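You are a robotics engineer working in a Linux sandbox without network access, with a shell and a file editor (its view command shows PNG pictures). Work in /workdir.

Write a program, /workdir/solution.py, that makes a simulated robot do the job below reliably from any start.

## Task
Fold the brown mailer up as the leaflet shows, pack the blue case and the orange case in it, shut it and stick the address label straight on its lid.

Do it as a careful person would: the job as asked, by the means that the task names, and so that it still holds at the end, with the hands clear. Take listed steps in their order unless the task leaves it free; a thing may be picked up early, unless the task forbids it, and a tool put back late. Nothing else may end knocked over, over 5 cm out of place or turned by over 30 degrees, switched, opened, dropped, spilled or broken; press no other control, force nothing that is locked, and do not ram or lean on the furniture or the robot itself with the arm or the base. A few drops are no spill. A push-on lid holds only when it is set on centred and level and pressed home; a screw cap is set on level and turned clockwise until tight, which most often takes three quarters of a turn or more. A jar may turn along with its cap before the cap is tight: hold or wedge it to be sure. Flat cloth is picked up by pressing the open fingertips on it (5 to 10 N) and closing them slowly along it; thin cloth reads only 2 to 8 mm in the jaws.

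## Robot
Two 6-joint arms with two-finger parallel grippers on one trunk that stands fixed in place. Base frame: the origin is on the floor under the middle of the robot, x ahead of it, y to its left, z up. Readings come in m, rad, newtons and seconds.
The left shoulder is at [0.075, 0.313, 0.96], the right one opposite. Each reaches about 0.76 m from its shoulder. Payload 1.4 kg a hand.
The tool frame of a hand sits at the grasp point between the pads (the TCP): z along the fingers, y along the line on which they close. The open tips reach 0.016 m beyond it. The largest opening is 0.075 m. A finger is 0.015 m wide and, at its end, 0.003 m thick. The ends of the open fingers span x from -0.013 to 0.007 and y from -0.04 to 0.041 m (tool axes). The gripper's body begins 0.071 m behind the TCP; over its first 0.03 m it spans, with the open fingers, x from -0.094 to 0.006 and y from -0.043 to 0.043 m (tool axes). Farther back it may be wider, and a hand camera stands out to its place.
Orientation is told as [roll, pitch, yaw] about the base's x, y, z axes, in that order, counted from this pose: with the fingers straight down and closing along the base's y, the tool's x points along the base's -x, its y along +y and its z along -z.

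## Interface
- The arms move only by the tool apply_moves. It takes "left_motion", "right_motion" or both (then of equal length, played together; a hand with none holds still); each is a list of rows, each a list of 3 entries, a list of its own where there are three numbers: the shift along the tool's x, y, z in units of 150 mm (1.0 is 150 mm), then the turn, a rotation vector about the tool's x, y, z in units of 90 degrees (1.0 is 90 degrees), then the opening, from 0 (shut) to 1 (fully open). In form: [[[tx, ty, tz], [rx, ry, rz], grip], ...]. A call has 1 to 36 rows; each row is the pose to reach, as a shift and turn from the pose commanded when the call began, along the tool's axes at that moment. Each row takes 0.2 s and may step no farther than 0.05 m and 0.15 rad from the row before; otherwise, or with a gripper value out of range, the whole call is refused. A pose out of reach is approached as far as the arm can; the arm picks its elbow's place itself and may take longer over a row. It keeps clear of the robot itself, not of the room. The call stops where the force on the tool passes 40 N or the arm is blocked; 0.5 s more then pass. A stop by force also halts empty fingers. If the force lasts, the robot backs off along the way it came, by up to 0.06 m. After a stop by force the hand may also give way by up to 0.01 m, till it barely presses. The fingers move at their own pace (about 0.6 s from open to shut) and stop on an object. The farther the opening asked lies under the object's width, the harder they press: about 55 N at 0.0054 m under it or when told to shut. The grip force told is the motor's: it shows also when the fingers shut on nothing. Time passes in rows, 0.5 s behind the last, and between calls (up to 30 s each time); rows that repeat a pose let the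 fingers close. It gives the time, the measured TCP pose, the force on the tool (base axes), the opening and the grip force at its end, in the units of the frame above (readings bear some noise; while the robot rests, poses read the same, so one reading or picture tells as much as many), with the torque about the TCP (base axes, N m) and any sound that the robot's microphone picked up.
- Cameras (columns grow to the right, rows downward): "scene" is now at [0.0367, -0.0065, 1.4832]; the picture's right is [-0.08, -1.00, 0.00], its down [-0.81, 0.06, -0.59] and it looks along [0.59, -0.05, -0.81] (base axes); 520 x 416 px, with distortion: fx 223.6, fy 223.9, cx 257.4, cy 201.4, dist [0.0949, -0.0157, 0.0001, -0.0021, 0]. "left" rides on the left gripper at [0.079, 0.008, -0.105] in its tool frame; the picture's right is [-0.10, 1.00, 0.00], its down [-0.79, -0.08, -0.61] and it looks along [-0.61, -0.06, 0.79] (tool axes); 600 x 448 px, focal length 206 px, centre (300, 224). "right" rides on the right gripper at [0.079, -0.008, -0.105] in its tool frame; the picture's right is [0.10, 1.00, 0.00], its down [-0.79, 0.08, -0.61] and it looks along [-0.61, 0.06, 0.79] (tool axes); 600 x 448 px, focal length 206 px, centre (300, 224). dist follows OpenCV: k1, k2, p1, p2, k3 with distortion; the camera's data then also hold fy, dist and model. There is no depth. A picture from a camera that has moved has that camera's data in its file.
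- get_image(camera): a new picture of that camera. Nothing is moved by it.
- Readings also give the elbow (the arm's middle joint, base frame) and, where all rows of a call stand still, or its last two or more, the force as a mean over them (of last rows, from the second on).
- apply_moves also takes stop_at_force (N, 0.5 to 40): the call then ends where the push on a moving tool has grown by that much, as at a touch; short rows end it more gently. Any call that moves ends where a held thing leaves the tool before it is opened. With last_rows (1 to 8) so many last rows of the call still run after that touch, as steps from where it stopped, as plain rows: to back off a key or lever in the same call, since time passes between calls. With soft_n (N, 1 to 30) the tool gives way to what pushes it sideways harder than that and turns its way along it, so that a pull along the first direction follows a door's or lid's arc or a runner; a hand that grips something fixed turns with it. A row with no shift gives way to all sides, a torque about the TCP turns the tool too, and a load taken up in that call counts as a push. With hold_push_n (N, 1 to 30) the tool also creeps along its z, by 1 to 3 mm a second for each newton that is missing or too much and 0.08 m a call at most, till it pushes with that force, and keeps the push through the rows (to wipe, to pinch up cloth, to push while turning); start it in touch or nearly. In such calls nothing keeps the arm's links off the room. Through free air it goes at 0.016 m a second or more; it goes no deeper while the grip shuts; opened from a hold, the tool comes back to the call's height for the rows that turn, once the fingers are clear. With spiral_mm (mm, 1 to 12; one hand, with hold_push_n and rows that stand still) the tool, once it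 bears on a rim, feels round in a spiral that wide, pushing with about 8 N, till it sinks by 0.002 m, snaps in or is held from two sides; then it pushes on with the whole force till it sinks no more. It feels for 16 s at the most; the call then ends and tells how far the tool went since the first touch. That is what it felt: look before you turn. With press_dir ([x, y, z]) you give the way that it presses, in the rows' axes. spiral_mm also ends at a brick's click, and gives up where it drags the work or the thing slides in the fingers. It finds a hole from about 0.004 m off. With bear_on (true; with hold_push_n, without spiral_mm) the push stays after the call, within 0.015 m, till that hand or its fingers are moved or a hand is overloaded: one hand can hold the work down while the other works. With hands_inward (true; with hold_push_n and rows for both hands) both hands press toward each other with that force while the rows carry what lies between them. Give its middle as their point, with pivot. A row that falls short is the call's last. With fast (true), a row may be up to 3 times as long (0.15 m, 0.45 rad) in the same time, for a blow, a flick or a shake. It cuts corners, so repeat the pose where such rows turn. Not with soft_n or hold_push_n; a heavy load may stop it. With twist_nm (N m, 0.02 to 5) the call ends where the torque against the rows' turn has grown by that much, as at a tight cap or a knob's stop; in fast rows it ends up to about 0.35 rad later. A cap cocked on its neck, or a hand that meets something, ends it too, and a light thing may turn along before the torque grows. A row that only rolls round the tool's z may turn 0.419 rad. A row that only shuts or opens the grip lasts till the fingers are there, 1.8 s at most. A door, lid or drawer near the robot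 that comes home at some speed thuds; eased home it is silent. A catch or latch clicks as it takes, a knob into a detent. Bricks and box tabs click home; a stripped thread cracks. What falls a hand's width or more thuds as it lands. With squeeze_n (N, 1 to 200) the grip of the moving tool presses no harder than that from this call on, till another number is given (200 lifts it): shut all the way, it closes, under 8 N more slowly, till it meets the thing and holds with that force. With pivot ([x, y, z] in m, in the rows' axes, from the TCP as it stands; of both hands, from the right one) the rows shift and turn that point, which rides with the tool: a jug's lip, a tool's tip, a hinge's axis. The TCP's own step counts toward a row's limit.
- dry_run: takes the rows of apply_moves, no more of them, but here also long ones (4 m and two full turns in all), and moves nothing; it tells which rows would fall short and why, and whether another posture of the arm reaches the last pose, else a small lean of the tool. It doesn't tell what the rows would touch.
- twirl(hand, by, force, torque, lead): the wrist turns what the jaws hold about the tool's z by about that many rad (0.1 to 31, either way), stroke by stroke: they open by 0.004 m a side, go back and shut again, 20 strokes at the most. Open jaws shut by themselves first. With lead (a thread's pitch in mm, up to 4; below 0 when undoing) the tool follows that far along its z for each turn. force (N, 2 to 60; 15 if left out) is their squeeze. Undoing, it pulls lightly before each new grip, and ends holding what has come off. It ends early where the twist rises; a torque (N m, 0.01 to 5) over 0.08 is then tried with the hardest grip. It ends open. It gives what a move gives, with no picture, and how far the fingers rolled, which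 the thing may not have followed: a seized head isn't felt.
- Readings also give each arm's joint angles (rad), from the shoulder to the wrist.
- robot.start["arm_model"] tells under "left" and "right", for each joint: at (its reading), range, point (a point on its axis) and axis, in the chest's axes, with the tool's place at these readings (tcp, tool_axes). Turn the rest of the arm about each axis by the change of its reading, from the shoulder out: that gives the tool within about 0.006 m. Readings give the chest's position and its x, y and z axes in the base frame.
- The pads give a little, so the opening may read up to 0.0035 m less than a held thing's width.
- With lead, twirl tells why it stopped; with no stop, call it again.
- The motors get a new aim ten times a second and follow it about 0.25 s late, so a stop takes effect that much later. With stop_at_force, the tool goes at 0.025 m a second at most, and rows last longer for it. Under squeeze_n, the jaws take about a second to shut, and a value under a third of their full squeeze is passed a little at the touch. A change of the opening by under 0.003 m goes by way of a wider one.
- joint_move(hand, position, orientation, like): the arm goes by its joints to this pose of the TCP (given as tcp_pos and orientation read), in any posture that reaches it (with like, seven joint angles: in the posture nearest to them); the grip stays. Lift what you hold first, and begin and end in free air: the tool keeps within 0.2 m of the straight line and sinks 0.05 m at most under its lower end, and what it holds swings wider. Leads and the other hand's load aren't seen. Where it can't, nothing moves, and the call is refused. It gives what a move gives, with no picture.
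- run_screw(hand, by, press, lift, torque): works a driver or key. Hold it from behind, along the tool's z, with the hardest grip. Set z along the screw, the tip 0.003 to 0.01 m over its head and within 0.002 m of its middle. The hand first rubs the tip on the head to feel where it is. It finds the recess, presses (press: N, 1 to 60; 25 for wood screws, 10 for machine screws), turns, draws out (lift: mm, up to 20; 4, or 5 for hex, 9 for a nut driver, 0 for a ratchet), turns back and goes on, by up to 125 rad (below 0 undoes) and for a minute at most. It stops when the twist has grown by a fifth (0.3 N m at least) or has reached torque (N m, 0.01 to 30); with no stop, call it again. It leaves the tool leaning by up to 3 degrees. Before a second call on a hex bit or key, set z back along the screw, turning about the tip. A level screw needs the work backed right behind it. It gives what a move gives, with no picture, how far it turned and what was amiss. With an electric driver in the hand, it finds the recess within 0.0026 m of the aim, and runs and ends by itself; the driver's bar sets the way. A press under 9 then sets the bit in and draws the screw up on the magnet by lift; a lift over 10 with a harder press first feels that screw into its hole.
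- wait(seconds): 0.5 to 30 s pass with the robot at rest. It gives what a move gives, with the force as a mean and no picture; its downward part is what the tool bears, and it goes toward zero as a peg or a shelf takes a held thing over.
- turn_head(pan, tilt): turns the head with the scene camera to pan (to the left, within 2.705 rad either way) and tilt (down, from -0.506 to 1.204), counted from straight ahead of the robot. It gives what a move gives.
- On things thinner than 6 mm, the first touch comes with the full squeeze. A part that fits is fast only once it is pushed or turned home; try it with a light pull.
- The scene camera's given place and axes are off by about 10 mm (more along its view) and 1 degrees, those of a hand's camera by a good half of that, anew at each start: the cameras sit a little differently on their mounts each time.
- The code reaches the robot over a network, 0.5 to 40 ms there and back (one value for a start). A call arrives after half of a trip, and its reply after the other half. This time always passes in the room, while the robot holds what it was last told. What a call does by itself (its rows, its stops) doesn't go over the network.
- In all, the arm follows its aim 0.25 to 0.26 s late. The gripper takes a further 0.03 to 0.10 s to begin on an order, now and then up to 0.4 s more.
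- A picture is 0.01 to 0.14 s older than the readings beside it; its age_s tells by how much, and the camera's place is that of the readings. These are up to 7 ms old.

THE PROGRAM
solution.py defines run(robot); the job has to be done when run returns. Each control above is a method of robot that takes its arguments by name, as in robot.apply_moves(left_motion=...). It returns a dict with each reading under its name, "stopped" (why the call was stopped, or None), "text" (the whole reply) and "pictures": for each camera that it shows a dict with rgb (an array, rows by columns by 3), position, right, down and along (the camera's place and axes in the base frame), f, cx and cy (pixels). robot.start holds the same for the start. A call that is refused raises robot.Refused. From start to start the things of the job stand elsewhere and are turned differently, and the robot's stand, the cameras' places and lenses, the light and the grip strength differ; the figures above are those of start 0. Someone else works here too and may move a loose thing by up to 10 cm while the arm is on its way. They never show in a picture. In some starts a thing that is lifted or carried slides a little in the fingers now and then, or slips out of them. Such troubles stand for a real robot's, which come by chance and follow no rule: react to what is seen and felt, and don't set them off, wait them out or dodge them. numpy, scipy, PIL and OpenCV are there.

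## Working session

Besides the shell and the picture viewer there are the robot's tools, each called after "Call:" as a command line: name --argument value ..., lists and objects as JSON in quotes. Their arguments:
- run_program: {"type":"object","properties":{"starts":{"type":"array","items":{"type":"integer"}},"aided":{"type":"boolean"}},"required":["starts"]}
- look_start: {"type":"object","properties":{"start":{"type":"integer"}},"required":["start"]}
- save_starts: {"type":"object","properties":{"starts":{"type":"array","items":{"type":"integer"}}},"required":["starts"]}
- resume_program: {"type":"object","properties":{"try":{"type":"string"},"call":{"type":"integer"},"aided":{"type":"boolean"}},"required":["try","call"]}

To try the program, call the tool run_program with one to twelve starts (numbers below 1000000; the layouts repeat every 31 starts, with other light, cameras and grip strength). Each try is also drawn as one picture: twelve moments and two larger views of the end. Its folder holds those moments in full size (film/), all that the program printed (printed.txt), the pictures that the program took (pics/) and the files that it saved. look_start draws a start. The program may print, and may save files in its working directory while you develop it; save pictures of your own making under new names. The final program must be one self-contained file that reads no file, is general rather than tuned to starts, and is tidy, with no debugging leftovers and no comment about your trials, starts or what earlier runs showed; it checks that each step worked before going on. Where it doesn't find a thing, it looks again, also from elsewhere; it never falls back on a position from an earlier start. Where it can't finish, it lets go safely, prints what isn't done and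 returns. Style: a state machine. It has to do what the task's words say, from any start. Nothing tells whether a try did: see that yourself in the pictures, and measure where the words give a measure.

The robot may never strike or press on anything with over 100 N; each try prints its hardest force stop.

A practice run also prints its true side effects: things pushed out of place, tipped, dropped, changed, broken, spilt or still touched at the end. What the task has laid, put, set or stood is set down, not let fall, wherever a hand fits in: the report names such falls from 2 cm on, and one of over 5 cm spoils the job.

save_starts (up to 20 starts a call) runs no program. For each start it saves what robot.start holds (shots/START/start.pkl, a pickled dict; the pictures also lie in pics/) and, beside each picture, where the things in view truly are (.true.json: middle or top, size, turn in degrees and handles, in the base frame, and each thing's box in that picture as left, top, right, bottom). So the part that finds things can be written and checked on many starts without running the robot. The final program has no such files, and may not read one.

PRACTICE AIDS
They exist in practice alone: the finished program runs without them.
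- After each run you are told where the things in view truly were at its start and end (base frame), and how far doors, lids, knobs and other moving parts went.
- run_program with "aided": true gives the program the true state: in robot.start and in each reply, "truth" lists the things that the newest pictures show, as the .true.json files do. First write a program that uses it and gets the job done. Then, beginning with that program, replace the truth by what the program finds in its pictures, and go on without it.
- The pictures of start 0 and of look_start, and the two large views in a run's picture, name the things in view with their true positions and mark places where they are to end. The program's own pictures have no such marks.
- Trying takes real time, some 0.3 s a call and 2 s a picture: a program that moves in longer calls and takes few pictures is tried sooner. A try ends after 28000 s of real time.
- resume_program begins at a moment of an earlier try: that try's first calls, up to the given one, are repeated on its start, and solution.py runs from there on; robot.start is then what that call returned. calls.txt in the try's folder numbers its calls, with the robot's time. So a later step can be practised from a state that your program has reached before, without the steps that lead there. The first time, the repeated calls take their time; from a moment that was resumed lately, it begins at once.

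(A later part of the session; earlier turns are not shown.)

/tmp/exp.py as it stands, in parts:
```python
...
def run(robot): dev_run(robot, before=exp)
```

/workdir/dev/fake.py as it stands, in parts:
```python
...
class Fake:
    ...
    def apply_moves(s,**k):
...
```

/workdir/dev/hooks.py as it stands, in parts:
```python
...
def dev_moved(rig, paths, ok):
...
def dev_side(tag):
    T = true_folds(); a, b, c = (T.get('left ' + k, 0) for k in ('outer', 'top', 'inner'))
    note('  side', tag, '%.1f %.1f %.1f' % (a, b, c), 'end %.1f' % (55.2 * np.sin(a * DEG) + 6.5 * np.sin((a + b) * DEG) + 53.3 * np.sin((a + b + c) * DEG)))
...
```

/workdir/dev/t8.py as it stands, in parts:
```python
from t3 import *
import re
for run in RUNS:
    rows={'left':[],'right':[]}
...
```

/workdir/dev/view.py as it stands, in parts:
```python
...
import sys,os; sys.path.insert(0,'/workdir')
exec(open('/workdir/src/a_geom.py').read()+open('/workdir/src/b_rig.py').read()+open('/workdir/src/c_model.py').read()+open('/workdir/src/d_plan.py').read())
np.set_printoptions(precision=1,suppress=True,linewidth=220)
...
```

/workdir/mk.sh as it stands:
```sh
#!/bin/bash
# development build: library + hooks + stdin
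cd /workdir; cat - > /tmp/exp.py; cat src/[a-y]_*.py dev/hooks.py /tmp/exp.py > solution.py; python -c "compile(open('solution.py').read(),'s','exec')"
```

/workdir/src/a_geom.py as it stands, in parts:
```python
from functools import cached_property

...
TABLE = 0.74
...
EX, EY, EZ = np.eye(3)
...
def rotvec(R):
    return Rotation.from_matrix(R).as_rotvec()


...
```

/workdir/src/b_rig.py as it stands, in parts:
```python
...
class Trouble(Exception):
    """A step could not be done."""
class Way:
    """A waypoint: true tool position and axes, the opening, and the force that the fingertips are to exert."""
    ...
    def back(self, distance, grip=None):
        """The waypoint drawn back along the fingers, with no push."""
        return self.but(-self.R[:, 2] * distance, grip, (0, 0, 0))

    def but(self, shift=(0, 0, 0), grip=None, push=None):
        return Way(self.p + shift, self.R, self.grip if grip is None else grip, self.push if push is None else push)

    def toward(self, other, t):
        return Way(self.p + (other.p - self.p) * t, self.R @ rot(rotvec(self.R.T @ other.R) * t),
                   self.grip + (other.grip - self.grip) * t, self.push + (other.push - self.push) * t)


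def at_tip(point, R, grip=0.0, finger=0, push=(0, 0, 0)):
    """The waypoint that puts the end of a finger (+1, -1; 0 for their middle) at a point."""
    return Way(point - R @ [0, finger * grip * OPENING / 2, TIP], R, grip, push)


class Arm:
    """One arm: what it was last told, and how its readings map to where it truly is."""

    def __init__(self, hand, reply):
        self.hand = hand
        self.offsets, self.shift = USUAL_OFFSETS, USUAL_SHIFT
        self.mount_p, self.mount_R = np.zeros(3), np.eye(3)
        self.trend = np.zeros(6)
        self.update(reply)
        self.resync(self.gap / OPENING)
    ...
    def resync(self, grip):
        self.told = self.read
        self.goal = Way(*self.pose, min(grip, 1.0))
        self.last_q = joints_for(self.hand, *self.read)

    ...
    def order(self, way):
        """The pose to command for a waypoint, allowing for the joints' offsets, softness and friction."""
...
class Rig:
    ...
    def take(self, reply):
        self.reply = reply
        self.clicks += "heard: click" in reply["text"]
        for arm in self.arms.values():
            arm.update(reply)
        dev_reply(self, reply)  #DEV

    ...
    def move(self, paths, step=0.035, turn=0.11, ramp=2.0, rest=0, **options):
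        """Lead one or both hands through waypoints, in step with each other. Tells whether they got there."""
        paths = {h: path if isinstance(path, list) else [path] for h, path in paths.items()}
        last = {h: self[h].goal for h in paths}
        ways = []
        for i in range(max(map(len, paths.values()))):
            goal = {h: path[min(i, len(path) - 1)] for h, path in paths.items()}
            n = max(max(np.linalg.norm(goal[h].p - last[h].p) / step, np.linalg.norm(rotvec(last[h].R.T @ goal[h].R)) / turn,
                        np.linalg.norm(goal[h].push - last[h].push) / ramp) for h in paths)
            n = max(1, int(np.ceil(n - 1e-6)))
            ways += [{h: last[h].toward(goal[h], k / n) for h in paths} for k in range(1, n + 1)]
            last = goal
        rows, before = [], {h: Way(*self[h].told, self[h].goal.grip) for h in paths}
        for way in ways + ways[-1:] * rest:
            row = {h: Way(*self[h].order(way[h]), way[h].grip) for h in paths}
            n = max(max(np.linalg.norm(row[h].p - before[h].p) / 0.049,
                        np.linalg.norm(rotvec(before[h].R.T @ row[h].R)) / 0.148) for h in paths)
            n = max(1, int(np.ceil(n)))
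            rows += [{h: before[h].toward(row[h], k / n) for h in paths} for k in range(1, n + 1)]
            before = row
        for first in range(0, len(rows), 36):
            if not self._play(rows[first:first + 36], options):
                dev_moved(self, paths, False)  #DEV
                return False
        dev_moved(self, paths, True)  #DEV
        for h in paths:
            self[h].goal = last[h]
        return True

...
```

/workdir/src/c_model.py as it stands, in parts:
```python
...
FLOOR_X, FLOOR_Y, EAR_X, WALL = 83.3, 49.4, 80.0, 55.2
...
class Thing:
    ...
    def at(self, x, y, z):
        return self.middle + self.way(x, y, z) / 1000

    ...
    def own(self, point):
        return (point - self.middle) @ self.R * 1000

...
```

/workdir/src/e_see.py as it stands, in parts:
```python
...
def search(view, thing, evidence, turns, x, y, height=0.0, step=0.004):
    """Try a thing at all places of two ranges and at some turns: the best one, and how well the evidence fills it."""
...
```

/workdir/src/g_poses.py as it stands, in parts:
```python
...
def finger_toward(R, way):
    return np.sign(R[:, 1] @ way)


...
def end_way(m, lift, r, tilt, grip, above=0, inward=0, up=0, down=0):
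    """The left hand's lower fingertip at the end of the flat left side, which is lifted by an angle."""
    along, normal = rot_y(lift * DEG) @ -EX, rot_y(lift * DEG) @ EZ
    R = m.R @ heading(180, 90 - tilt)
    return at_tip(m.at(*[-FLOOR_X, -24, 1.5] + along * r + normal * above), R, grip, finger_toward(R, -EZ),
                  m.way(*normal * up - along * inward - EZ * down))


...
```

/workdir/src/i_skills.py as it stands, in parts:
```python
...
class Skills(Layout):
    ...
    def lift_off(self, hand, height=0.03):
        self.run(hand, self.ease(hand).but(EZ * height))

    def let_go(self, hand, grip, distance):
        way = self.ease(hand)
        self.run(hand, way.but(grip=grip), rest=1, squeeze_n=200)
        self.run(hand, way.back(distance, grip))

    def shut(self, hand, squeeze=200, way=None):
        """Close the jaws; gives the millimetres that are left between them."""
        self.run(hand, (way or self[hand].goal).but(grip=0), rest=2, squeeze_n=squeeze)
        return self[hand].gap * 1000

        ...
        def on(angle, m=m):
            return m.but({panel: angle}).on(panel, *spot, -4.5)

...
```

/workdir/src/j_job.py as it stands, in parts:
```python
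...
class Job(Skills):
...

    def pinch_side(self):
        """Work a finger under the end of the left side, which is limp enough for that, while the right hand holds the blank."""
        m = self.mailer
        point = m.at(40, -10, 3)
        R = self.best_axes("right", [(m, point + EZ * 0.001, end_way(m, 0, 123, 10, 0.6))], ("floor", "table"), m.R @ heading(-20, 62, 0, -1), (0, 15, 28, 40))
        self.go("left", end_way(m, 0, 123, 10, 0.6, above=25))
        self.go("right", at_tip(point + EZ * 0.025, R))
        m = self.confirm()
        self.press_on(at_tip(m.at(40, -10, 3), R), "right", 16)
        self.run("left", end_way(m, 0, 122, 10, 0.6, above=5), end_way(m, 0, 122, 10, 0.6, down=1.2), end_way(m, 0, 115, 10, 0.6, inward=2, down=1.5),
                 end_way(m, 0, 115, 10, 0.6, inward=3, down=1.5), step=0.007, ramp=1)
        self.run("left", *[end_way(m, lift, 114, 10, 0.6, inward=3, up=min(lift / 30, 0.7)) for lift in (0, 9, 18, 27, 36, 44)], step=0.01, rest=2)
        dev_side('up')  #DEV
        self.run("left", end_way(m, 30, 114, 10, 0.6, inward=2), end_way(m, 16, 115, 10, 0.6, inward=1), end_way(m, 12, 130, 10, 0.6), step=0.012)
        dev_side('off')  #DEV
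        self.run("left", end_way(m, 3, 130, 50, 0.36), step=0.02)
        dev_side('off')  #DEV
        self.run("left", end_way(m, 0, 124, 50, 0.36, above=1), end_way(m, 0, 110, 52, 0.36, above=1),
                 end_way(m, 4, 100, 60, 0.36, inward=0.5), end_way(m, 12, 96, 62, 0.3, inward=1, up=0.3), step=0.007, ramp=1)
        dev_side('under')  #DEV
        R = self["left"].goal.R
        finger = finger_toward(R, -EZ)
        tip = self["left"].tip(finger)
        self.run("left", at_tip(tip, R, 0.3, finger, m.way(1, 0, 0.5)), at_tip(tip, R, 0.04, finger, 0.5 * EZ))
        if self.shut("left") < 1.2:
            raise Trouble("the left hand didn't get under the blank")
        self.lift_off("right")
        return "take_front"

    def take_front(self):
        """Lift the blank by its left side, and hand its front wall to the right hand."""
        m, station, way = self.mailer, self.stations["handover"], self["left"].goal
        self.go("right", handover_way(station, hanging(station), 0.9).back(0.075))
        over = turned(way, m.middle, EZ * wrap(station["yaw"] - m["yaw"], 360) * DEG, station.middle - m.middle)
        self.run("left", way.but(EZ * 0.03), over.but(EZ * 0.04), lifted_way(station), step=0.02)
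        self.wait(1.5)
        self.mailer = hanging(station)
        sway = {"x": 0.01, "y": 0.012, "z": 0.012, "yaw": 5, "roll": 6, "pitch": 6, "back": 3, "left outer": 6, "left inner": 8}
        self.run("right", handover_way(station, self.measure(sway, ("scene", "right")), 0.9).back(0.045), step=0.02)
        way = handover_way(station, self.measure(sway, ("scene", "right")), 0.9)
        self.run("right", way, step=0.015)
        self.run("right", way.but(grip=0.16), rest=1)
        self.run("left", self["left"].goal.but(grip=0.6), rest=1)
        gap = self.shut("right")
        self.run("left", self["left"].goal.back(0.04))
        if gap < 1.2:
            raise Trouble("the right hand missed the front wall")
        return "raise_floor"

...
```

```bash
cd /workdir; python - <<'E'
s=open('src/j_job.py').read()
a=s.index('        self.run("left", end_way(m, 0, 122, 10, 0.6, above=5)'); b=s.index('        R = self["left"].goal.R')
s=s[:a]+'''        m = self.curl_side(m)
        self.run("left", end_way(m, 3, 130, 50, 0.36), step=0.02)
        dev_side('off')  #DEV
        self.run("left", end_way(m, 0, 124, 50, 0.36, above=1), end_way(m, 0, 110, 52, 0.36, above=1),
                 end_way(m, 4, 100, 60, 0.36, inward=0.5), end_way(m, 12, 96, 62, 0.3, inward=1, up=0.3), step=0.007, ramp=1)
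        dev_side('under')  #DEV
'''+s[b:]
s=s.replace('''    def pinch_side(self):
''','''    def curl_side(self, m):
        """Lift the left side by the friction of a pad on its edge, so far that its end stays off the table. Gives the blank as felt."""
        def way(lift, r, **more):
            return end_way(m, lift, r, 10, 0.6, **more)

        def held(lift):
            tip = m.own(self["left"].tip(finger_toward(way(0, 0).R, -EZ)))
            return np.hypot(tip[0] + FLOOR_X, tip[2]) > 110 - lift / 8

        for down in (4, 5, 6, 6):
            self.run("left", way(0, 124, above=8), way(0, 124, above=2), way(0, 124, down=down), step=0.007, ramp=1.5)
            self.run("left", way(0, 115, inward=down, down=down), way(0, 115, inward=4, down=down), step=0.007, ramp=1.5, rest=1)
            miss = m.own(self["left"].tip(finger_toward(way(0, 0).R, -EZ))) - [-FLOOR_X - 114, 0, 0]
            m = m.but(x=m.at(miss[0], 0, 0)[0], y=m.at(miss[0], 0, 0)[1], z=m["z"] + miss[2] / 1000) if abs(miss[0]) < 8 else m
            self.run("left", way(0, 115, inward=4), way(2, 115, inward=4, up=0.1), way(10, 114, inward=3.5, up=0.4), step=0.005, ramp=1)
            dev_side('first %s' % miss)  #DEV
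            if held(10):
                self.run("left", *[way(lift, 113, inward=3, up=0.6) for lift in (18, 27, 36, 44)], step=0.01, rest=2)
                dev_side('up')  #DEV
                if held(44):
                    self.run("left", way(30, 113, inward=2), way(16, 115, inward=1), way(12, 130), step=0.012)
                    return m
            self.run("left", self["left"].goal.back(0.02), way(12, 128), step=0.02)
        raise Trouble("the end of the blank doesn't come up")

    def pinch_side(self):
''')
open('src/j_job.py','w').write(s)
E
./mk.sh <<< 'def run(robot): dev_run(robot, stop=["left_ears"])'
```

```text
(no output)
```

Call:
resume_program --try "runs/079_start13" --call 89 --aided true

```text
start 13: the program ran to its end; ended at 203 s after 13 calls; force stops 0; side effects: pin mailer is still touched; picture: runs/083_start13/film.png
truly, at the start (base frame, m): brown mailer middle [0.431, -0.007, 0.741], turned -88.0 degrees; blue case middle [0.578, 0.268, 0.748], turned 11.0 degrees; brown mailer inside top [0.435, -0.006, 0.743], turned -88.0 degrees; orange case middle [0.593, 0.175, 0.748], turned 90.0 degrees; address label middle [0.512, -0.339, 0.815], turned -79.0 degrees; brown mailer right front ear middle [0.359, -0.11, 0.741], turned to -0.0 degrees (shut 90.0, open 0.0); brown mailer right outer wall middle [0.434, -0.118, 0.741], turned to -0.0 degrees (shut 90.0, open 0.0); brown mailer front wall middle [0.354, -0.009, 0.741], turned to 0.0 degrees (shut 90.0, open 0.0); brown mailer right wall top middle [0.435, -0.148, 0.741], turned to -0.0 degrees (shut 90.0, open 0.0); brown mailer left front ear middle [0.352, 0.092, 0.741], turned to -0.0 degrees (shut 90.0, open 0.0); brown mailer right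 inner wall middle [0.436, -0.178, 0.741], turned to -0.0 degrees (shut 90.0, open 0.0); brown mailer left inner wall middle [0.426, 0.165, 0.741], turned to -0.0 degrees (shut 90.0, open 0.0); brown mailer left wall top middle [0.427, 0.135, 0.741], turned to -0.0 degrees (shut 90.0, open 0.0); brown mailer left outer wall middle [0.428, 0.104, 0.741], turned to -0.0 degrees (shut 90.0, open 0.0); brown mailer right back ear middle [0.51, -0.106, 0.741], turned to 0.0 degrees (shut 90.0, open 0.0); brown mailer back wall middle [0.508, -0.004, 0.741], turned to -0.0 degrees (shut 90.0, open 0.0)
truly, at the end (base frame, m): brown mailer middle [0.449, 0.015, 0.741], turned -62.0 degrees; blue case middle [0.6, 0.302, 0.748], turned -89.0 degrees; brown mailer inside top [0.453, 0.017, 0.743], turned -62.0 degrees; orange case middle [0.515, 0.334, 0.748], turned 147.0 degrees; address label middle [0.512, -0.339, 0.815], turned -79.0 degrees; brown mailer left inner wall middle [0.37, 0.167, 0.744], turned to 1.0 degrees (shut 90.0, open 0.0); brown mailer right outer wall middle [0.501, -0.083, 0.742], turned to 0.2 degrees (shut 90.0, open 0.0); brown mailer left wall top middle [0.384, 0.141, 0.742], turned to 0.9 degrees (shut 90.0, open 0.0); brown mailer front wall middle [0.381, -0.021, 0.742], turned to 0.3 degrees (shut 90.0, open 0.0); brown mailer right front ear middle [0.429, -0.11, 0.742], turned to 0.2 degrees (shut 90.0, open 0.0); brown mailer right wall top middle [0.515, -0.111, 0.742], turned to -0.1 degrees (shut 90.0, open 0.0); brown mailer left outer wall middle [0.398, 0.113, 0.742], turned to 0.9 degrees (shut 90.0, open 0.0); brown mailer back wall middle [0.518, 0.051, 0.742], turned to 0.0 degrees (shut 90.0, open 0.0); brown mailer right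 back ear middle [0.563, -0.04, 0.742], turned to 0.1 degrees (shut 90.0, open 0.0); brown mailer left front ear middle [0.335, 0.07, 0.742], turned to 0.0 degrees (shut 90.0, open 0.0); brown mailer right inner wall middle [0.529, -0.137, 0.742], turned to 0.1 degrees (shut 90.0, open 0.0)
truly, parts that move: brown mailer right front ear turns from 90 (shut) to 0 (open) degrees: -0 at the start, -0 to 0.2 on the way, 0.2 at the end; brown mailer right outer wall turns from 90 (shut) to 0 (open) degrees: -0 at the start, -0 to 0.2 on the way, 0.2 at the end; brown mailer front wall turns from 90 (shut) to 0 (open) degrees: 0 at the start, 0 to 0.3 on the way, 0.3 at the end; brown mailer right wall top turns from 90 (shut) to 0 (open) degrees: -0 at the start, -0.1 to -0 on the way, -0.1 at the end; brown mailer left front ear turns from 90 (shut) to 0 (open) degrees: -0 at the start, -0 to -0 on the way, 0 at the end; brown mailer right inner wall turns from 90 (shut) to 0 (open) degrees: -0 at the start, -0 to 0.1 on the way, 0.1 at the end; brown mailer left inner wall turns from 90 (shut) to 0 (open) degrees: -0 at the start, -0.2 to 4.6 on the way, 1 at the end; brown mailer left wall top turns from 90 (shut) to 0 (open) degrees: -0 at the start, -0.2 to 5.2 on the way, 0.9 at the end
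```

```bash
cd /workdir; ./l 13
```

```text
/workdir/runs/083_start13
 180 resumed /workdir/runs/081_start13/at_pinch_side.pkl
 180 STATE pinch_side #0 at <x 450 yaw 296 y 15>  cpu 1
 180 axes right floor room 12 off 6
 183   fit n176/0.94 m -6 -1 1 1d
 186   .press_on r(42 -13 -1) lag(2 -3 -4) g0.2  | m -6 -1 -0 1d
 188   .curl_side l(-187 -26 5) lag(-2 -2 -1) g44.6  | m -6 -1 -0 1d
 189   .curl_side l(-172 -24 5) lag(4 0 0) g44.9  | m -6 -1 -0 1d
 192   .curl_side l(-170 -23 27) lag(1 1 0) g44.9 li 5 lo 6 lt 5 | m -6 -1 -0 1d
 192   side first [  2.9 -23.5   1.4] 6.0 5.2 4.6 end 21.5
 194   .curl_side l(-128 -20 86) lag(12 4 1) g44.8 li -0 lo 0 lt -0 | m -6 -1 -0 1d
 194   side up 0.2 -0.2 -0.2 end 0.0
 196   .curl_side l(-185 -24 33) lag(0 -0 -1) g44.8  | m -6 -1 -0 1d
 199   .pinch_side l(-202 -25 19) lag(-1 -1 -1) g27.0  | m -6 -1 -0 1d
 199   side off 0.2 -0.2 -0.2 end 0.0
 201   .pinch_side l(-181 -28 20) lag(-12 -4 -13) g22.5 li 3 lt 3 | m -1 -0 -0 1d
 201   side under -0.0 2.9 3.3 end 6.1
 202   .pinch_side l(-187 -29 11) lag(-1 -1 -1) g3.3  | m 0 -1 -0 2d
 203   .shut l(-186 -27 12) lag(-0 1 0) g0.1  | m 0 -1 -0 2d
 203 FAIL Trouble("the left hand didn't get under the blank") [('pinch_side', 1695)] 
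```

```bash
cd /workdir; python - <<'E'
s=open('src/j_job.py').read()
a=s.index('    def curl_side'); b=s.index('    def pinch_side')
s=s[:a]+'''    def touch_end(self, m, tilt, grip):
        """Run the left hand's outer fingertip along the table up to the end of the left side. Gives the blank as it is felt there."""
        def way(r, **more):
            return end_way(m, 0, r, tilt, grip, **more)

        self.run("left", way(125, above=8), way(124, above=2), way(124, down=4), step=0.007, ramp=2)
        self.run("left", way(115, inward=4, down=4), step=0.007, ramp=1.5, rest=1)
        miss = m.own(self["left"].tip(finger_toward(way(0).R, -EZ))) + [FLOOR_X + 114, 0, 0]
        dev_side('touch %s' % miss)  #DEV
        x, y, z = m.at(np.clip(miss[0], -6, 6), 0, np.clip(miss[2], -4, 4))
        return m.but(x=x, y=y, z=z - TABLE)

    def scoop_side(self, m):
        """Curl the end up by the friction of a pad on its edge, till it stays off the table; then slide the pad under it and pinch."""
        for tilt, lifts in ((10, (2, 10)), (14, (2, 10, 20, 31))):
            felt = self.touch_end(m, tilt, 0.55)
            self.run("left", end_way(felt, 0, 115, tilt, 0.55, inward=4), end_way(felt, 2, 115, tilt, 0.55, inward=4), step=0.005, ramp=1.5)
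            self.run("left", *[end_way(felt, lift, 114, tilt, 0.55, inward=3.5, up=0.5) for lift in lifts[1:]], step=0.009, rest=len(lifts) // 2)
            dev_side('up')  #DEV
            self.run("left", end_way(felt, lifts[-1] / 3, 115, tilt, 0.55, inward=1.5), end_way(felt, lifts[-1] / 3, 127, tilt, 0.55), step=0.012)
            dev_side('off')  #DEV
        self.run("left", end_way(felt, 0, 125, 25, 0.36, above=4), end_way(felt, 0, 123, 25, 0.36, down=2), end_way(felt, 0, 114, 25, 0.36, inward=2.5, down=2), step=0.007, ramp=1.5)
        dev_side('in')  #DEV
        self.run("left", end_way(felt, 5, 112, 35, 0.36, inward=2.5), end_way(felt, 9, 106, 50, 0.36, inward=2), end_way(felt, 12, 96, 62, 0.3, inward=1.5, up=0.3), step=0.007, rest=1)
        dev_side('under')  #DEV
        R = self["left"].goal.R
        finger = finger_toward(R, -EZ)
        tip = self["left"].tip(finger)
        self.run("left", at_tip(tip, R, 0.3, finger, m.way(1, 0, 0.5)), at_tip(tip, R, 0.04, finger, 0.5 * EZ))
        return self.shut("left") > 1.2

'''+s[b:]
a=s.index('        m = self.curl_side(m)'); b=s.index('        self.lift_off("right")\n        return "take_front"')
s=s[:a]+'''        for _ in range(4):
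            if self.scoop_side(m):
                break
            self.run("left", end_way(m, 12, 130, 50, 0.55), end_way(m, 6, 125, 10, 0.55), step=0.02)
        else:
            raise Trouble("the left hand doesn't get under the blank")
'''+s[b:]
open('src/j_job.py','w').write(s)
E
./mk.sh <<< 'def run(robot): dev_run(robot, stop=["left_ears"])'
```

```text
(no output)
```

Call:
resume_program --try "runs/079_start13" --call 89 --aided true

```text
start 13: the program ran to its end; ended at 206 s after 17 calls; force stops 0; side effects: pin mailer is still touched; pin mailer left inner is still touched; picture: runs/084_start13/film.png
truly, at the start (base frame, m): brown mailer middle [0.431, -0.007, 0.741], turned -88.0 degrees; blue case middle [0.578, 0.268, 0.748], turned 11.0 degrees; brown mailer inside top [0.435, -0.006, 0.743], turned -88.0 degrees; orange case middle [0.593, 0.175, 0.748], turned 90.0 degrees; address label middle [0.512, -0.339, 0.815], turned -79.0 degrees; brown mailer right front ear middle [0.359, -0.11, 0.741], turned to -0.0 degrees (shut 90.0, open 0.0); brown mailer right outer wall middle [0.434, -0.118, 0.741], turned to -0.0 degrees (shut 90.0, open 0.0); brown mailer front wall middle [0.354, -0.009, 0.741], turned to 0.0 degrees (shut 90.0, open 0.0); brown mailer right wall top middle [0.435, -0.148, 0.741], turned to -0.0 degrees (shut 90.0, open 0.0); brown mailer left front ear middle [0.352, 0.092, 0.741], turned to -0.0 degrees (shut 90.0, open 0.0); brown mailer right inner wall middle [0.436, -0.178, 0.741], turned to -0.0 degrees (shut 90.0, open 0.0); brown mailer left inner wall middle [0.426, 0.165, 0.741], turned to -0.0 degrees (shut 90.0, open 0.0); brown mailer left wall top middle [0.427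, 0.135, 0.741], turned to -0.0 degrees (shut 90.0, open 0.0); brown mailer left outer wall middle [0.428, 0.104, 0.741], turned to -0.0 degrees (shut 90.0, open 0.0); brown mailer right back ear middle [0.51, -0.106, 0.741], turned to 0.0 degrees (shut 90.0, open 0.0); brown mailer back wall middle [0.508, -0.004, 0.741], turned to -0.0 degrees (shut 90.0, open 0.0)
truly, at the end (base frame, m): brown mailer middle [0.446, 0.02, 0.741], turned -63.0 degrees; blue case middle [0.6, 0.302, 0.748], turned -89.0 degrees; brown mailer inside top [0.45, 0.022, 0.743], turned -63.0 degrees; orange case middle [0.515, 0.334, 0.748], turned 147.0 degrees; address label middle [0.512, -0.339, 0.815], turned -79.0 degrees; brown mailer left inner wall middle [0.371, 0.171, 0.76], turned to 8.6 degrees (shut 90.0, open 0.0); brown mailer left wall top middle [0.383, 0.147, 0.749], turned to 8.2 degrees (shut 90.0, open 0.0); brown mailer right outer wall middle [0.496, -0.079, 0.742], turned to 0.3 degrees (shut 90.0, open 0.0); brown mailer front wall middle [0.378, -0.014, 0.742], turned to 0.2 degrees (shut 90.0, open 0.0); brown mailer right front ear middle [0.424, -0.104, 0.742], turned to 0.2 degrees (shut 90.0, open 0.0); brown mailer left outer wall middle [0.397, 0.119, 0.745], turned to 6.8 degrees (shut 90.0, open 0.0); brown mailer right wall top middle [0.51, -0.107, 0.742], turned to -0.1 degrees (shut 90.0, open 0.0); brown mailer back wall middle [0.515, 0.055, 0.742], turned to 0.0 degrees (shut 90.0, open 0.0); brown mailer right back ear middle [0.559, -0.037, 0.742], turned to 0.2 degrees (shut 90.0, open 0.0); brown mailer left front ear middle [0.334, 0.077, 0.742], turned to 0.0 degrees (shut 90.0, open 0.0); brown mailer right inner wall middle [0.523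, -0.134, 0.742], turned to 0.1 degrees (shut 90.0, open 0.0)
truly, parts that move: brown mailer right front ear turns from 90 (shut) to 0 (open) degrees: -0 at the start, -0 to 0.2 on the way, 0.2 at the end; brown mailer right outer wall turns from 90 (shut) to 0 (open) degrees: -0 at the start, -0 to 0.3 on the way, 0.3 at the end; brown mailer front wall turns from 90 (shut) to 0 (open) degrees: 0 at the start, 0 to 0.2 on the way, 0.2 at the end; brown mailer right wall top turns from 90 (shut) to 0 (open) degrees: -0 at the start, -0.1 to -0 on the way, -0.1 at the end; brown mailer left front ear turns from 90 (shut) to 0 (open) degrees: -0 at the start, -0 to -0 on the way, 0 at the end; brown mailer right inner wall turns from 90 (shut) to 0 (open) degrees: -0 at the start, -0 to 0.1 on the way, 0.1 at the end; brown mailer left inner wall turns from 90 (shut) to 0 (open) degrees: -0 at the start, -0 to 11.8 on the way, 8.6 at the end; brown mailer left wall top turns from 90 (shut) to 0 (open) degrees: -0 at the start, -0.1 to 12.8 on the way, 8.2 at the end
```

```bash
cd /workdir; ./l 13
```

```text
/workdir/runs/084_start13
 180 resumed /workdir/runs/083_start13/at_pinch_side.pkl
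 180 STATE pinch_side #0 at <x 450 yaw 296 y 15>  cpu 0
 180 axes right floor room 12 off 6
 183   fit n176/0.94 m -6 -1 1 1d
 186   .press_on r(43 -12 -1) lag(3 -2 -4) g0.2  | m -6 -1 -0 1d
 188   .touch_end l(-191 -27 4) lag(-4 -3 -1) g41.7  | m -6 -1 -0 1d
 189   .touch_end l(-174 -22 5) lag(4 2 0) g41.7  | m -6 -1 -0 1d
 189   side touch [  3.  -21.7   1.4] 0.0 -0.1 0.1 end -0.0
 190   .scoop_side l(-173 -22 11) lag(2 2 0) g42.1  | m -6 -1 -0 1d
 192   .scoop_side l(-171 -22 27) lag(1 2 1) g41.6 li 5 lo 6 lt 6 | m -6 -1 -0 1d
 192   side up 6.0 5.5 5.0 end 22.2
 193   .scoop_side l(-190 -26 12) lag(-3 -2 -1) g41.5 li 1 lo 0 lt 1 | m -6 -1 -0 1d
 193   side off 0.4 1.0 1.1 end 2.9
 194   .touch_end l(-191 -28 6) lag(-4 -4 -1) g41.5  | m -6 -1 -0 1d
 195   .touch_end l(-174 -23 7) lag(5 1 1) g41.9  | m -5 -1 -0 1d
 195   side touch [  3.4 -23.1   1.7] 0.0 0.8 0.8 end 1.6
 197   .scoop_side l(-173 -23 14) lag(2 1 2) g41.9 lo 3 | m -5 -1 -0 1d
 199   .scoop_side l(-155 -23 67) lag(3 1 -0) g41.5 li 12 lo 21 lt 13 | m -5 -1 -0 1d
 199   side up 21.0 12.8 11.8 end 61.5
 201   .scoop_side l(-188 -24 30) lag(-3 -0 -1) g41.4 li 1 lo 6 lt 1 | m -5 -1 -0 1d
 201   side off 5.5 0.9 1.0 end 12.9
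 203   .scoop_side l(-180 -24 8) lag(1 -0 -1) g26.7  | m -5 -1 -0 1d
 203   side in 4.2 0.3 0.5 end 9.2
 205   .scoop_side l(-175 -25 27) lag(-6 -1 -6) g23.0 lo 9 | m -5 -0 -0 1d
 205   side under 8.9 3.1 2.7 end 23.4
 206    >> stopped in row 2 (left hand): the held thing left the tool; the commanded pose is now the measured one
 206   .scoop_side l(-177 -26 25) lag(3 -1 6) g3.5 li 9 lt 8 | m -5 -1 -0 1d
 206 FAIL Trouble('a move was stopped: stopped in row 2 (left hand): the held thing left the tool; the commanded pose is now the measured one') [('pinch_side', 1691), ('scoop_side', 1678), ('run', 863), ('run_both', 867)
```

```bash
cd /workdir; python - <<'E'
s=open('src/b_rig.py').read()
a=s.index('        for first in range(0, len(rows), 36):'); 
s=s[:a]+'''        while rows:
            played = self._play(rows[:36], options)
            if not played:
                dev_moved(self, paths, False)  #DEV
                return False
            rows = rows[played:]
        dev_moved(self, paths, True)  #DEV
        for h in paths:
            self[h].goal = last[h]
        return True

    def _play(self, rows, options):
        """Play up to 36 rows. Tells how many of them are done, or 0 if it is no use going on."""
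        motion = {}
        for h in rows[0]:
            p, R = self[h].told
            motion[h + "_motion"] = [[(R.T @ (row[h].p - p) / 0.15).tolist(), (rotvec(R.T @ row[h].R) / (np.pi / 2)).tolist(),
                                      float(np.clip(row[h].grip, 0, 1))] for row in rows]
        self.take(self.robot.apply_moves(**motion, **options))
        text, stop = self.reply["text"], re.search(r"stopped in row (\\d+)", self.reply["text"])
        if self.reply["stopped"] is None and "out of reach" not in text and "robot's body" not in text:
            for h, row in rows[-1].items():
                self[h].told = row.p, row.R
            return len(rows)
        reached = rows[int(stop[1]) - 1 if stop else -1]
        for h, row in reached.items():
            self[h].resync(row.grip)
        if stop and "left the tool" in text and all(self[h].gap > 0.0012 or row.grip for h, row in reached.items()):
            return int(stop[1])
        return 0
'''
s=s.replace('''        rows, before = [], {h: Way(*self[h].told, self[h].goal.grip) for h in paths}
        for way in ways + ways[-1:] * rest:
            row = {h: Way(*self[h].order(way[h]), way[h].grip) for h in paths}
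            n = max(max(np.linalg.norm(row[h].p - before[h].p) / 0.049,
                        np.linalg.norm(rotvec(before[h].R.T @ row[h].R)) / 0.148) for h in paths)
            n = max(1, int(np.ceil(n)))
            rows += [{h: before[h].toward(row[h], k / n) for h in paths} for k in range(1, n + 1)]
            before = row
        while rows:
            played = self._play(rows[:36], options)
            if not played:
                dev_moved(self, paths, False)  #DEV
                return False
            rows = rows[played:]
''','''        rows = [{h: Way(*self[h].order(way[h]), way[h].grip) for h in paths} for way in ways + ways[-1:] * rest]
        while rows:
            rows = in_steps({h: Way(*self[h].told, self[h].goal.grip) for h in paths}, rows, 0.049, 0.148)
            played = self._play(rows[:36], options)
            if not played:
                dev_moved(self, paths, False)  #DEV
                return False
            rows = rows[played:]
''')
a=s.index('        last = {h: self[h].goal for h in paths}'); b=s.index('        rows = [{h: Way(*self[h].order')
s=s[:a]+'''        goals = [{h: path[min(i, len(path) - 1)] for h, path in paths.items()} for i in range(max(map(len, paths.values())))]
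        ways = in_steps({h: self[h].goal for h in paths}, goals, step, turn, ramp)
'''+s[b:]
s=s.replace("            self[h].goal = last[h]\n","            self[h].goal = goals[-1][h]\n")
s=s.replace('''class Arm:
''','''def in_steps(last, goals, step, turn, ramp=1.0):
    """Rows (a waypoint for each hand) that lead through others with no more than a given shift, turn and change of force."""
    rows = []
    for goal in goals:
        n = max(max(np.linalg.norm(way.p - last[h].p) / step, np.linalg.norm(rotvec(last[h].R.T @ way.R)) / turn,
                    np.linalg.norm(way.push - last[h].push) / ramp) for h, way in goal.items())
        n = max(1, int(np.ceil(n - 1e-6)))
        rows += [{h: last[h].toward(way, k / n) for h, way in goal.items()} for k in range(1, n + 1)]
        last = goal
    return rows


class Arm:
''')
open('src/b_rig.py','w').write(s)
s=open('src/a_geom.py').read()
s=s.replace("from functools import cached_property","import re\nfrom functools import cached_property")
open('src/a_geom.py','w').write(s)
s=open('src/j_job.py').read()
s=s.replace("end_way(felt, 9, 106, 50, 0.36, inward=2), end_way(felt, 12, 96, 62, 0.3, inward=1.5, up=0.3)","end_way(felt, 9, 106, 50, 0.36, inward=2.5), end_way(felt, 12, 96, 62, 0.3, inward=2.5, up=0.3)")
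open('src/j_job.py','w').write(s)
E
./mk.sh <<< 'def run(robot): dev_run(robot, stop=["left_side"])'
```

```text
(no output)
```

Call:
resume_program --try "runs/079_start13" --call 89 --aided true

```text
start 13: the program ran to its end; ended at 229 s after 33 calls; force stops 0; side effects: none; picture: runs/085_start13/film.png
truly, at the start (base frame, m): brown mailer middle [0.431, -0.007, 0.741], turned -88.0 degrees; blue case middle [0.578, 0.268, 0.748], turned 11.0 degrees; brown mailer inside top [0.435, -0.006, 0.743], turned -88.0 degrees; orange case middle [0.593, 0.175, 0.748], turned 90.0 degrees; address label middle [0.512, -0.339, 0.815], turned -79.0 degrees; brown mailer right front ear middle [0.359, -0.11, 0.741], turned to -0.0 degrees (shut 90.0, open 0.0); brown mailer right outer wall middle [0.434, -0.118, 0.741], turned to -0.0 degrees (shut 90.0, open 0.0); brown mailer front wall middle [0.354, -0.009, 0.741], turned to 0.0 degrees (shut 90.0, open 0.0); brown mailer right wall top middle [0.435, -0.148, 0.741], turned to -0.0 degrees (shut 90.0, open 0.0); brown mailer left front ear middle [0.352, 0.092, 0.741], turned to -0.0 degrees (shut 90.0, open 0.0); brown mailer right inner wall middle [0.436, -0.178, 0.741], turned to -0.0 degrees (shut 90.0, open 0.0); brown mailer left inner wall middle [0.426, 0.165, 0.741], turned to -0.0 degrees (shut 90.0, open 0.0); brown mailer left wall top middle [0.427, 0.135, 0.741], turned to -0.0 degrees (shut 90.0, open 0.0); brown mailer left outer wall middle [0.428, 0.104, 0.741], turned to -0.0 degrees (shut 90.0, open 0.0); brown mailer right back ear middle [0.51, -0.106, 0.741], turned to 0.0 degrees (shut 90.0, open 0.0); brown mailer back wall middle [0.508, -0.004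, 0.741], turned to -0.0 degrees (shut 90.0, open 0.0)
truly, at the end (base frame, m): brown mailer middle [0.411, 0.079, 0.742], turned -66.0 degrees; blue case middle [0.6, 0.302, 0.748], turned -89.0 degrees; brown mailer inside top [0.415, 0.08, 0.743], turned -66.0 degrees; orange case middle [0.515, 0.334, 0.748], turned 147.0 degrees; address label middle [0.512, -0.339, 0.815], turned -79.0 degrees; brown mailer left inner wall middle [0.342, 0.236, 0.748], turned to 0.6 degrees (shut 90.0, open 0.0); brown mailer left wall top middle [0.354, 0.208, 0.746], turned to 0.6 degrees (shut 90.0, open 0.0); brown mailer left outer wall middle [0.367, 0.18, 0.744], turned to 4.0 degrees (shut 90.0, open 0.0); brown mailer left front ear middle [0.301, 0.141, 0.742], turned to -0.0 degrees (shut 90.0, open 0.0); brown mailer right front ear middle [0.383, -0.044, 0.742], turned to 0.8 degrees (shut 90.0, open 0.0); brown mailer left back ear middle [0.44, 0.202, 0.742], turned to -0.0 degrees (shut 90.0, open 0.0); brown mailer right outer wall middle [0.456, -0.023, 0.742], turned to 0.3 degrees (shut 90.0, open 0.0); brown mailer right wall top middle [0.468, -0.051, 0.742], turned to 1.1 degrees (shut 90.0, open 0.0); brown mailer front wall middle [0.341, 0.048, 0.742], turned to 0.1 degrees (shut 90.0, open 0.0); brown mailer right inner wall middle [0.48, -0.079, 0.743], turned to 1.2 degrees (shut 90.0, open 0.0); brown mailer right back ear middle [0.521, 0.016, 0.742], turned to 1.0 degrees (shut 90.0, open 0.0)
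truly, parts that move: brown mailer right front ear turns from 90 (shut) to 0 (open) degrees: -0 at the start, -0 to 0.8 on the way, 0.8 at the end; brown mailer right outer wall turns from 90 (shut) to 0 (open) degrees: -0 at the start, -0 to 1.4 on the way, 0.3 at the end; brown mailer front wall turns from 90 (shut) to 0 (open) degrees: 0 at the start, 0 to 0.2 on the way, 0.1 at the end; brown mailer right wall top turns from 90 (shut) to 0 (open) degrees: -0 at the start, -0.1 to 1.5 on the way, 1.1 at the end; brown mailer left front ear turns from 90 (shut) to 0 (open) degrees: -0 at the start, -0 to -0 on the way, -0 at the end; brown mailer right inner wall turns from 90 (shut) to 0 (open) degrees: -0 at the start, -0 to 1.2 on the way, 1.2 at the end; brown mailer left inner wall turns from 90 (shut) to 0 (open) degrees: -0 at the start, -0.6 to 12.3 on the way, 0.6 at the end; brown mailer left wall top turns from 90 (shut) to 0 (open) degrees: -0 at the start, -0.5 to 12.6 on the way, 0.6 at the end
```

```bash
cd /workdir; ./l 13 | tail -n +18
```

```text
 197   .scoop_side l(-173 -25 13) lag(2 -1 1) g41.7 lo 3 | m -6 -1 -0 1d
 199   .scoop_side l(-155 -24 67) lag(3 0 0) g41.7 li 12 lo 21 lt 13 | m -6 -1 -0 1d
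 199   side up 21.4 12.6 11.6 end 61.9
 201   .scoop_side l(-188 -24 29) lag(-3 -0 -1) g41.4 li 1 lo 6 lt 1 | m -6 -1 -0 1d
 201   side off 5.8 1.0 1.0 end 13.6
 203   .scoop_side l(-180 -24 8) lag(1 0 -1) g26.6  | m -6 -1 -0 1d
 203   side in 4.4 0.2 0.3 end 9.3
 205   .scoop_side l(-175 -25 27) lag(-6 -1 -6) g23.1 lo 9 | m -5 -0 -0 1d
 205   side under 8.8 3.0 2.6 end 23.0
 206    >> stopped in row 2 (left hand): the held thing left the tool; the commanded pose is now the measured one
 206   .scoop_side l(-178 -27 24) lag(2 -1 6) g3.5 li 8 lt 8 | m -6 -1 -0 1d
 207   .shut l(-178 -25 24) lag(2 0 5) g2.1 li 12 lo 4 | m -6 -1 -0 0d
 209   .ease r(27 16 73) lag(-13 26 70) g0.2 lt 10 | m -6 -1 -0 0d
 209   .lift_off r(32 15 104) lag(-8 25 71) g0.2  | m -6 -1 -0 0d
 209 STATE take_front #20 at <x 450 yaw 296 y 16> li 12 lo 4 lt 10 cpu 1
 220   .take_front l(-223 -22 98) lag(1 0 -2) g2.1 li -1 lt -0 | m -47 4 78 2d t21
 222   fit n315/0.78 m -6 5 -8 -0d t21 z 86() roll 1() pitch -21() back 3(0) lo 6(6) li 0(-1)
 223   .take_front r(69 -88 190) lag(5 14 62) g68.2  | m -6 5 -8 -0d t21
 223   fit n270/0.74 m -4 6 -9 0d t21 z 87() roll 0() pitch -22() back 4(0) lo 7(6) li -1(-1)
 225   .take_front r(45 -51 181) lag(3 15 67) g68.2  | m -4 6 -9 0d t21
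 226   .take_front r(45 -49 182) lag(3 17 68) g11.6  | m -4 6 -9 0d t21
 227   .take_front l(-181 -15 99) lag(0 -1 -1) g45.4 lo 10 | m -10 -7 -57 -2d t10
 228   .shut r(45 -49 182) lag(3 17 67) g0.0  | m -10 -7 -57 -2d t10
 229   .take_front l(-220 -10 107) lag(1 2 4) g45.4 lo 4 | m -31 -5 -86 -4d
 229 FAIL Trouble('the right hand missed the front wall') [('take_front', 1722)] lo 4
```

```bash
cd /workdir; python - <<'E'
s=open('src/b_rig.py').read()
a=s.index('        while rows:'); 
s=s[:a]+'''        while rows:
            rows = in_steps({h: Way(*self[h].told, self[h].goal.grip) for h in rows[0]}, rows, 0.049, 0.148)
            played = self._play(rows[:36], options)
            if not played:
                dev_moved(self, paths, False)  #DEV
                return False
            if self.reply["stopped"]:
                held = {h: Way(*arm.order(arm.goal), arm.goal.grip) for h, arm in self.arms.items() if h not in paths}
                rows, played = [held | row for row in rows], played - 1
            rows = rows[played:]
        dev_moved(self, paths, True)  #DEV
        for h in paths:
            self[h].goal = goals[-1][h]
        return True

    def _play(self, rows, options):
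        """Play up to 36 rows. Tells how many of them were begun, or 0 if it is no use going on."""
        motion = {}
        for h in rows[0]:
            p, R = self[h].told
            motion[h + "_motion"] = [[(R.T @ (row[h].p - p) / 0.15).tolist(), (rotvec(R.T @ row[h].R) / (np.pi / 2)).tolist(),
                                      float(np.clip(row[h].grip, 0, 1))] for row in rows]
        self.take(self.robot.apply_moves(**motion, **options))
        text, stop = self.reply["text"], re.search(r"stopped in row (\\d+)", self.reply["text"])
        if self.reply["stopped"] is None and "out of reach" not in text and "robot's body" not in text:
            for h, row in rows[-1].items():
                self[h].told = row.p, row.R
            return len(rows)
        reached = rows[int(stop[1]) - 1 if stop else -1]
        for h, row in reached.items():
            self[h].resync(row.grip)
        if self.reply["stopped"]:
            for arm in self.arms.values():
                arm.told = arm.read
        if stop and "left the tool" in text and all(self[h].gap > 0.0012 or row.grip for h, row in reached.items()):
            return int(stop[1])
        return 0
'''
open('src/b_rig.py','w').write(s)
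s=open('src/j_job.py').read()
a=s.index('        self.run("right", way.but(grip=0.16), rest=1)'); b=s.index('        return "raise_floor"')
s=s[:a]+'''        self.run("right", way.but(grip=0.16), rest=1)
        if self.shut("right") < 1.2:
            raise Trouble("the right hand missed the front wall")
        self.let_go("left", 0.6, 0.04)
'''+s[b:]
open('src/j_job.py','w').write(s)
E
./mk.sh <<< 'def run(robot): dev_run(robot, stop=["left_side"])'
```

```text
(no output)
```

Call:
resume_program --try "runs/079_start13" --call 89 --aided true

```text
start 13: the program ran to its end; ended at 310 s after 83 calls; force stops 0; side effects: pin mailer front is still touched; picture: runs/086_start13/film.png
truly, at the start (base frame, m): brown mailer middle [0.431, -0.007, 0.741], turned -88.0 degrees; blue case middle [0.578, 0.268, 0.748], turned 11.0 degrees; brown mailer inside top [0.435, -0.006, 0.743], turned -88.0 degrees; orange case middle [0.593, 0.175, 0.748], turned 90.0 degrees; address label middle [0.512, -0.339, 0.815], turned -79.0 degrees; brown mailer right front ear middle [0.359, -0.11, 0.741], turned to -0.0 degrees (shut 90.0, open 0.0); brown mailer right outer wall middle [0.434, -0.118, 0.741], turned to -0.0 degrees (shut 90.0, open 0.0); brown mailer front wall middle [0.354, -0.009, 0.741], turned to 0.0 degrees (shut 90.0, open 0.0); brown mailer right wall top middle [0.435, -0.148, 0.741], turned to -0.0 degrees (shut 90.0, open 0.0); brown mailer left front ear middle [0.352, 0.092, 0.741], turned to -0.0 degrees (shut 90.0, open 0.0); brown mailer right inner wall middle [0.436, -0.178, 0.741], turned to -0.0 degrees (shut 90.0, open 0.0); brown mailer left inner wall middle [0.426, 0.165, 0.741], turned to -0.0 degrees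 (shut 90.0, open 0.0); brown mailer left wall top middle [0.427, 0.135, 0.741], turned to -0.0 degrees (shut 90.0, open 0.0); brown mailer left outer wall middle [0.428, 0.104, 0.741], turned to -0.0 degrees (shut 90.0, open 0.0); brown mailer right back ear middle [0.51, -0.106, 0.741], turned to 0.0 degrees (shut 90.0, open 0.0); brown mailer back wall middle [0.508, -0.004, 0.741], turned to -0.0 degrees (shut 90.0, open 0.0)
truly, at the end (base frame, m): brown mailer middle [0.43, -0.003, 0.741], turned -72.0 degrees; blue case middle [0.618, 0.318, 0.748], turned -101.0 degrees; brown mailer inside top [0.434, -0.001, 0.743], turned -72.0 degrees; orange case middle [0.515, 0.334, 0.748], turned 147.0 degrees; address label middle [0.512, -0.339, 0.815], turned -79.0 degrees; brown mailer front wall middle [0.384, -0.018, 0.769], turned to 92.2 degrees (shut 90.0, open 0.0); brown mailer right front ear middle [0.416, -0.114, 0.767], turned to 0.1 degrees (shut 90.0, open 0.0); brown mailer left front ear middle [0.379, 0.067, 0.767], turned to 85.8 degrees (shut 90.0, open 0.0); brown mailer left outer wall middle [0.396, 0.103, 0.743], turned to 3.3 degrees (shut 90.0, open 0.0); brown mailer left wall top middle [0.387, 0.132, 0.745], turned to -0.1 degrees (shut 90.0, open 0.0); brown mailer left inner wall middle [0.377, 0.161, 0.747], turned to 0.2 degrees (shut 90.0, open 0.0); brown mailer left back ear middle [0.466, 0.099, 0.771], turned to 74.2 degrees (shut 90.0, open 0.0); brown mailer right outer wall middle [0.465, -0.108, 0.742], turned to 0.8 degrees (shut 90.0, open 0.0); brown mailer right wall top middle [0.474, -0.137, 0.742], turned to 0.8 degrees (shut 90.0, open 0.0); brown mailer right back ear middle [0.531, -0.076, 0.752], turned to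 0.7 degrees (shut 90.0, open 0.0); brown mailer back wall middle [0.502, 0.021, 0.753], turned to 23.9 degrees (shut 90.0, open 0.0)
truly, parts that move: brown mailer right front ear turns from 90 (shut) to 0 (open) degrees: -0 at the start, -0 to 0.2 on the way, 0.1 at the end; brown mailer right outer wall turns from 90 (shut) to 0 (open) degrees: -0 at the start, -0.2 to 2.6 on the way, 0.8 at the end; brown mailer front wall turns from 90 (shut) to 0 (open) degrees: 0 at the start, 0 to 113.5 on the way, 92.2 at the end; brown mailer right wall top turns from 90 (shut) to 0 (open) degrees: -0 at the start, -0.1 to 1 on the way, 0.8 at the end; brown mailer left front ear turns from 90 (shut) to 0 (open) degrees: -0 at the start, -7 to 151.7 on the way, 85.8 at the end; brown mailer right inner wall turns from 90 (shut) to 0 (open) degrees: -0 at the start, -0 to 0.8 on the way, 0.7 at the end; brown mailer left inner wall turns from 90 (shut) to 0 (open) degrees: -0 at the start, -1.5 to 11.7 on the way, 0.2 at the end; brown mailer left wall top turns from 90 (shut) to 0 (open) degrees: -0 at the start, -1.3 to 12.8 on the way, -0.1 at the end
```

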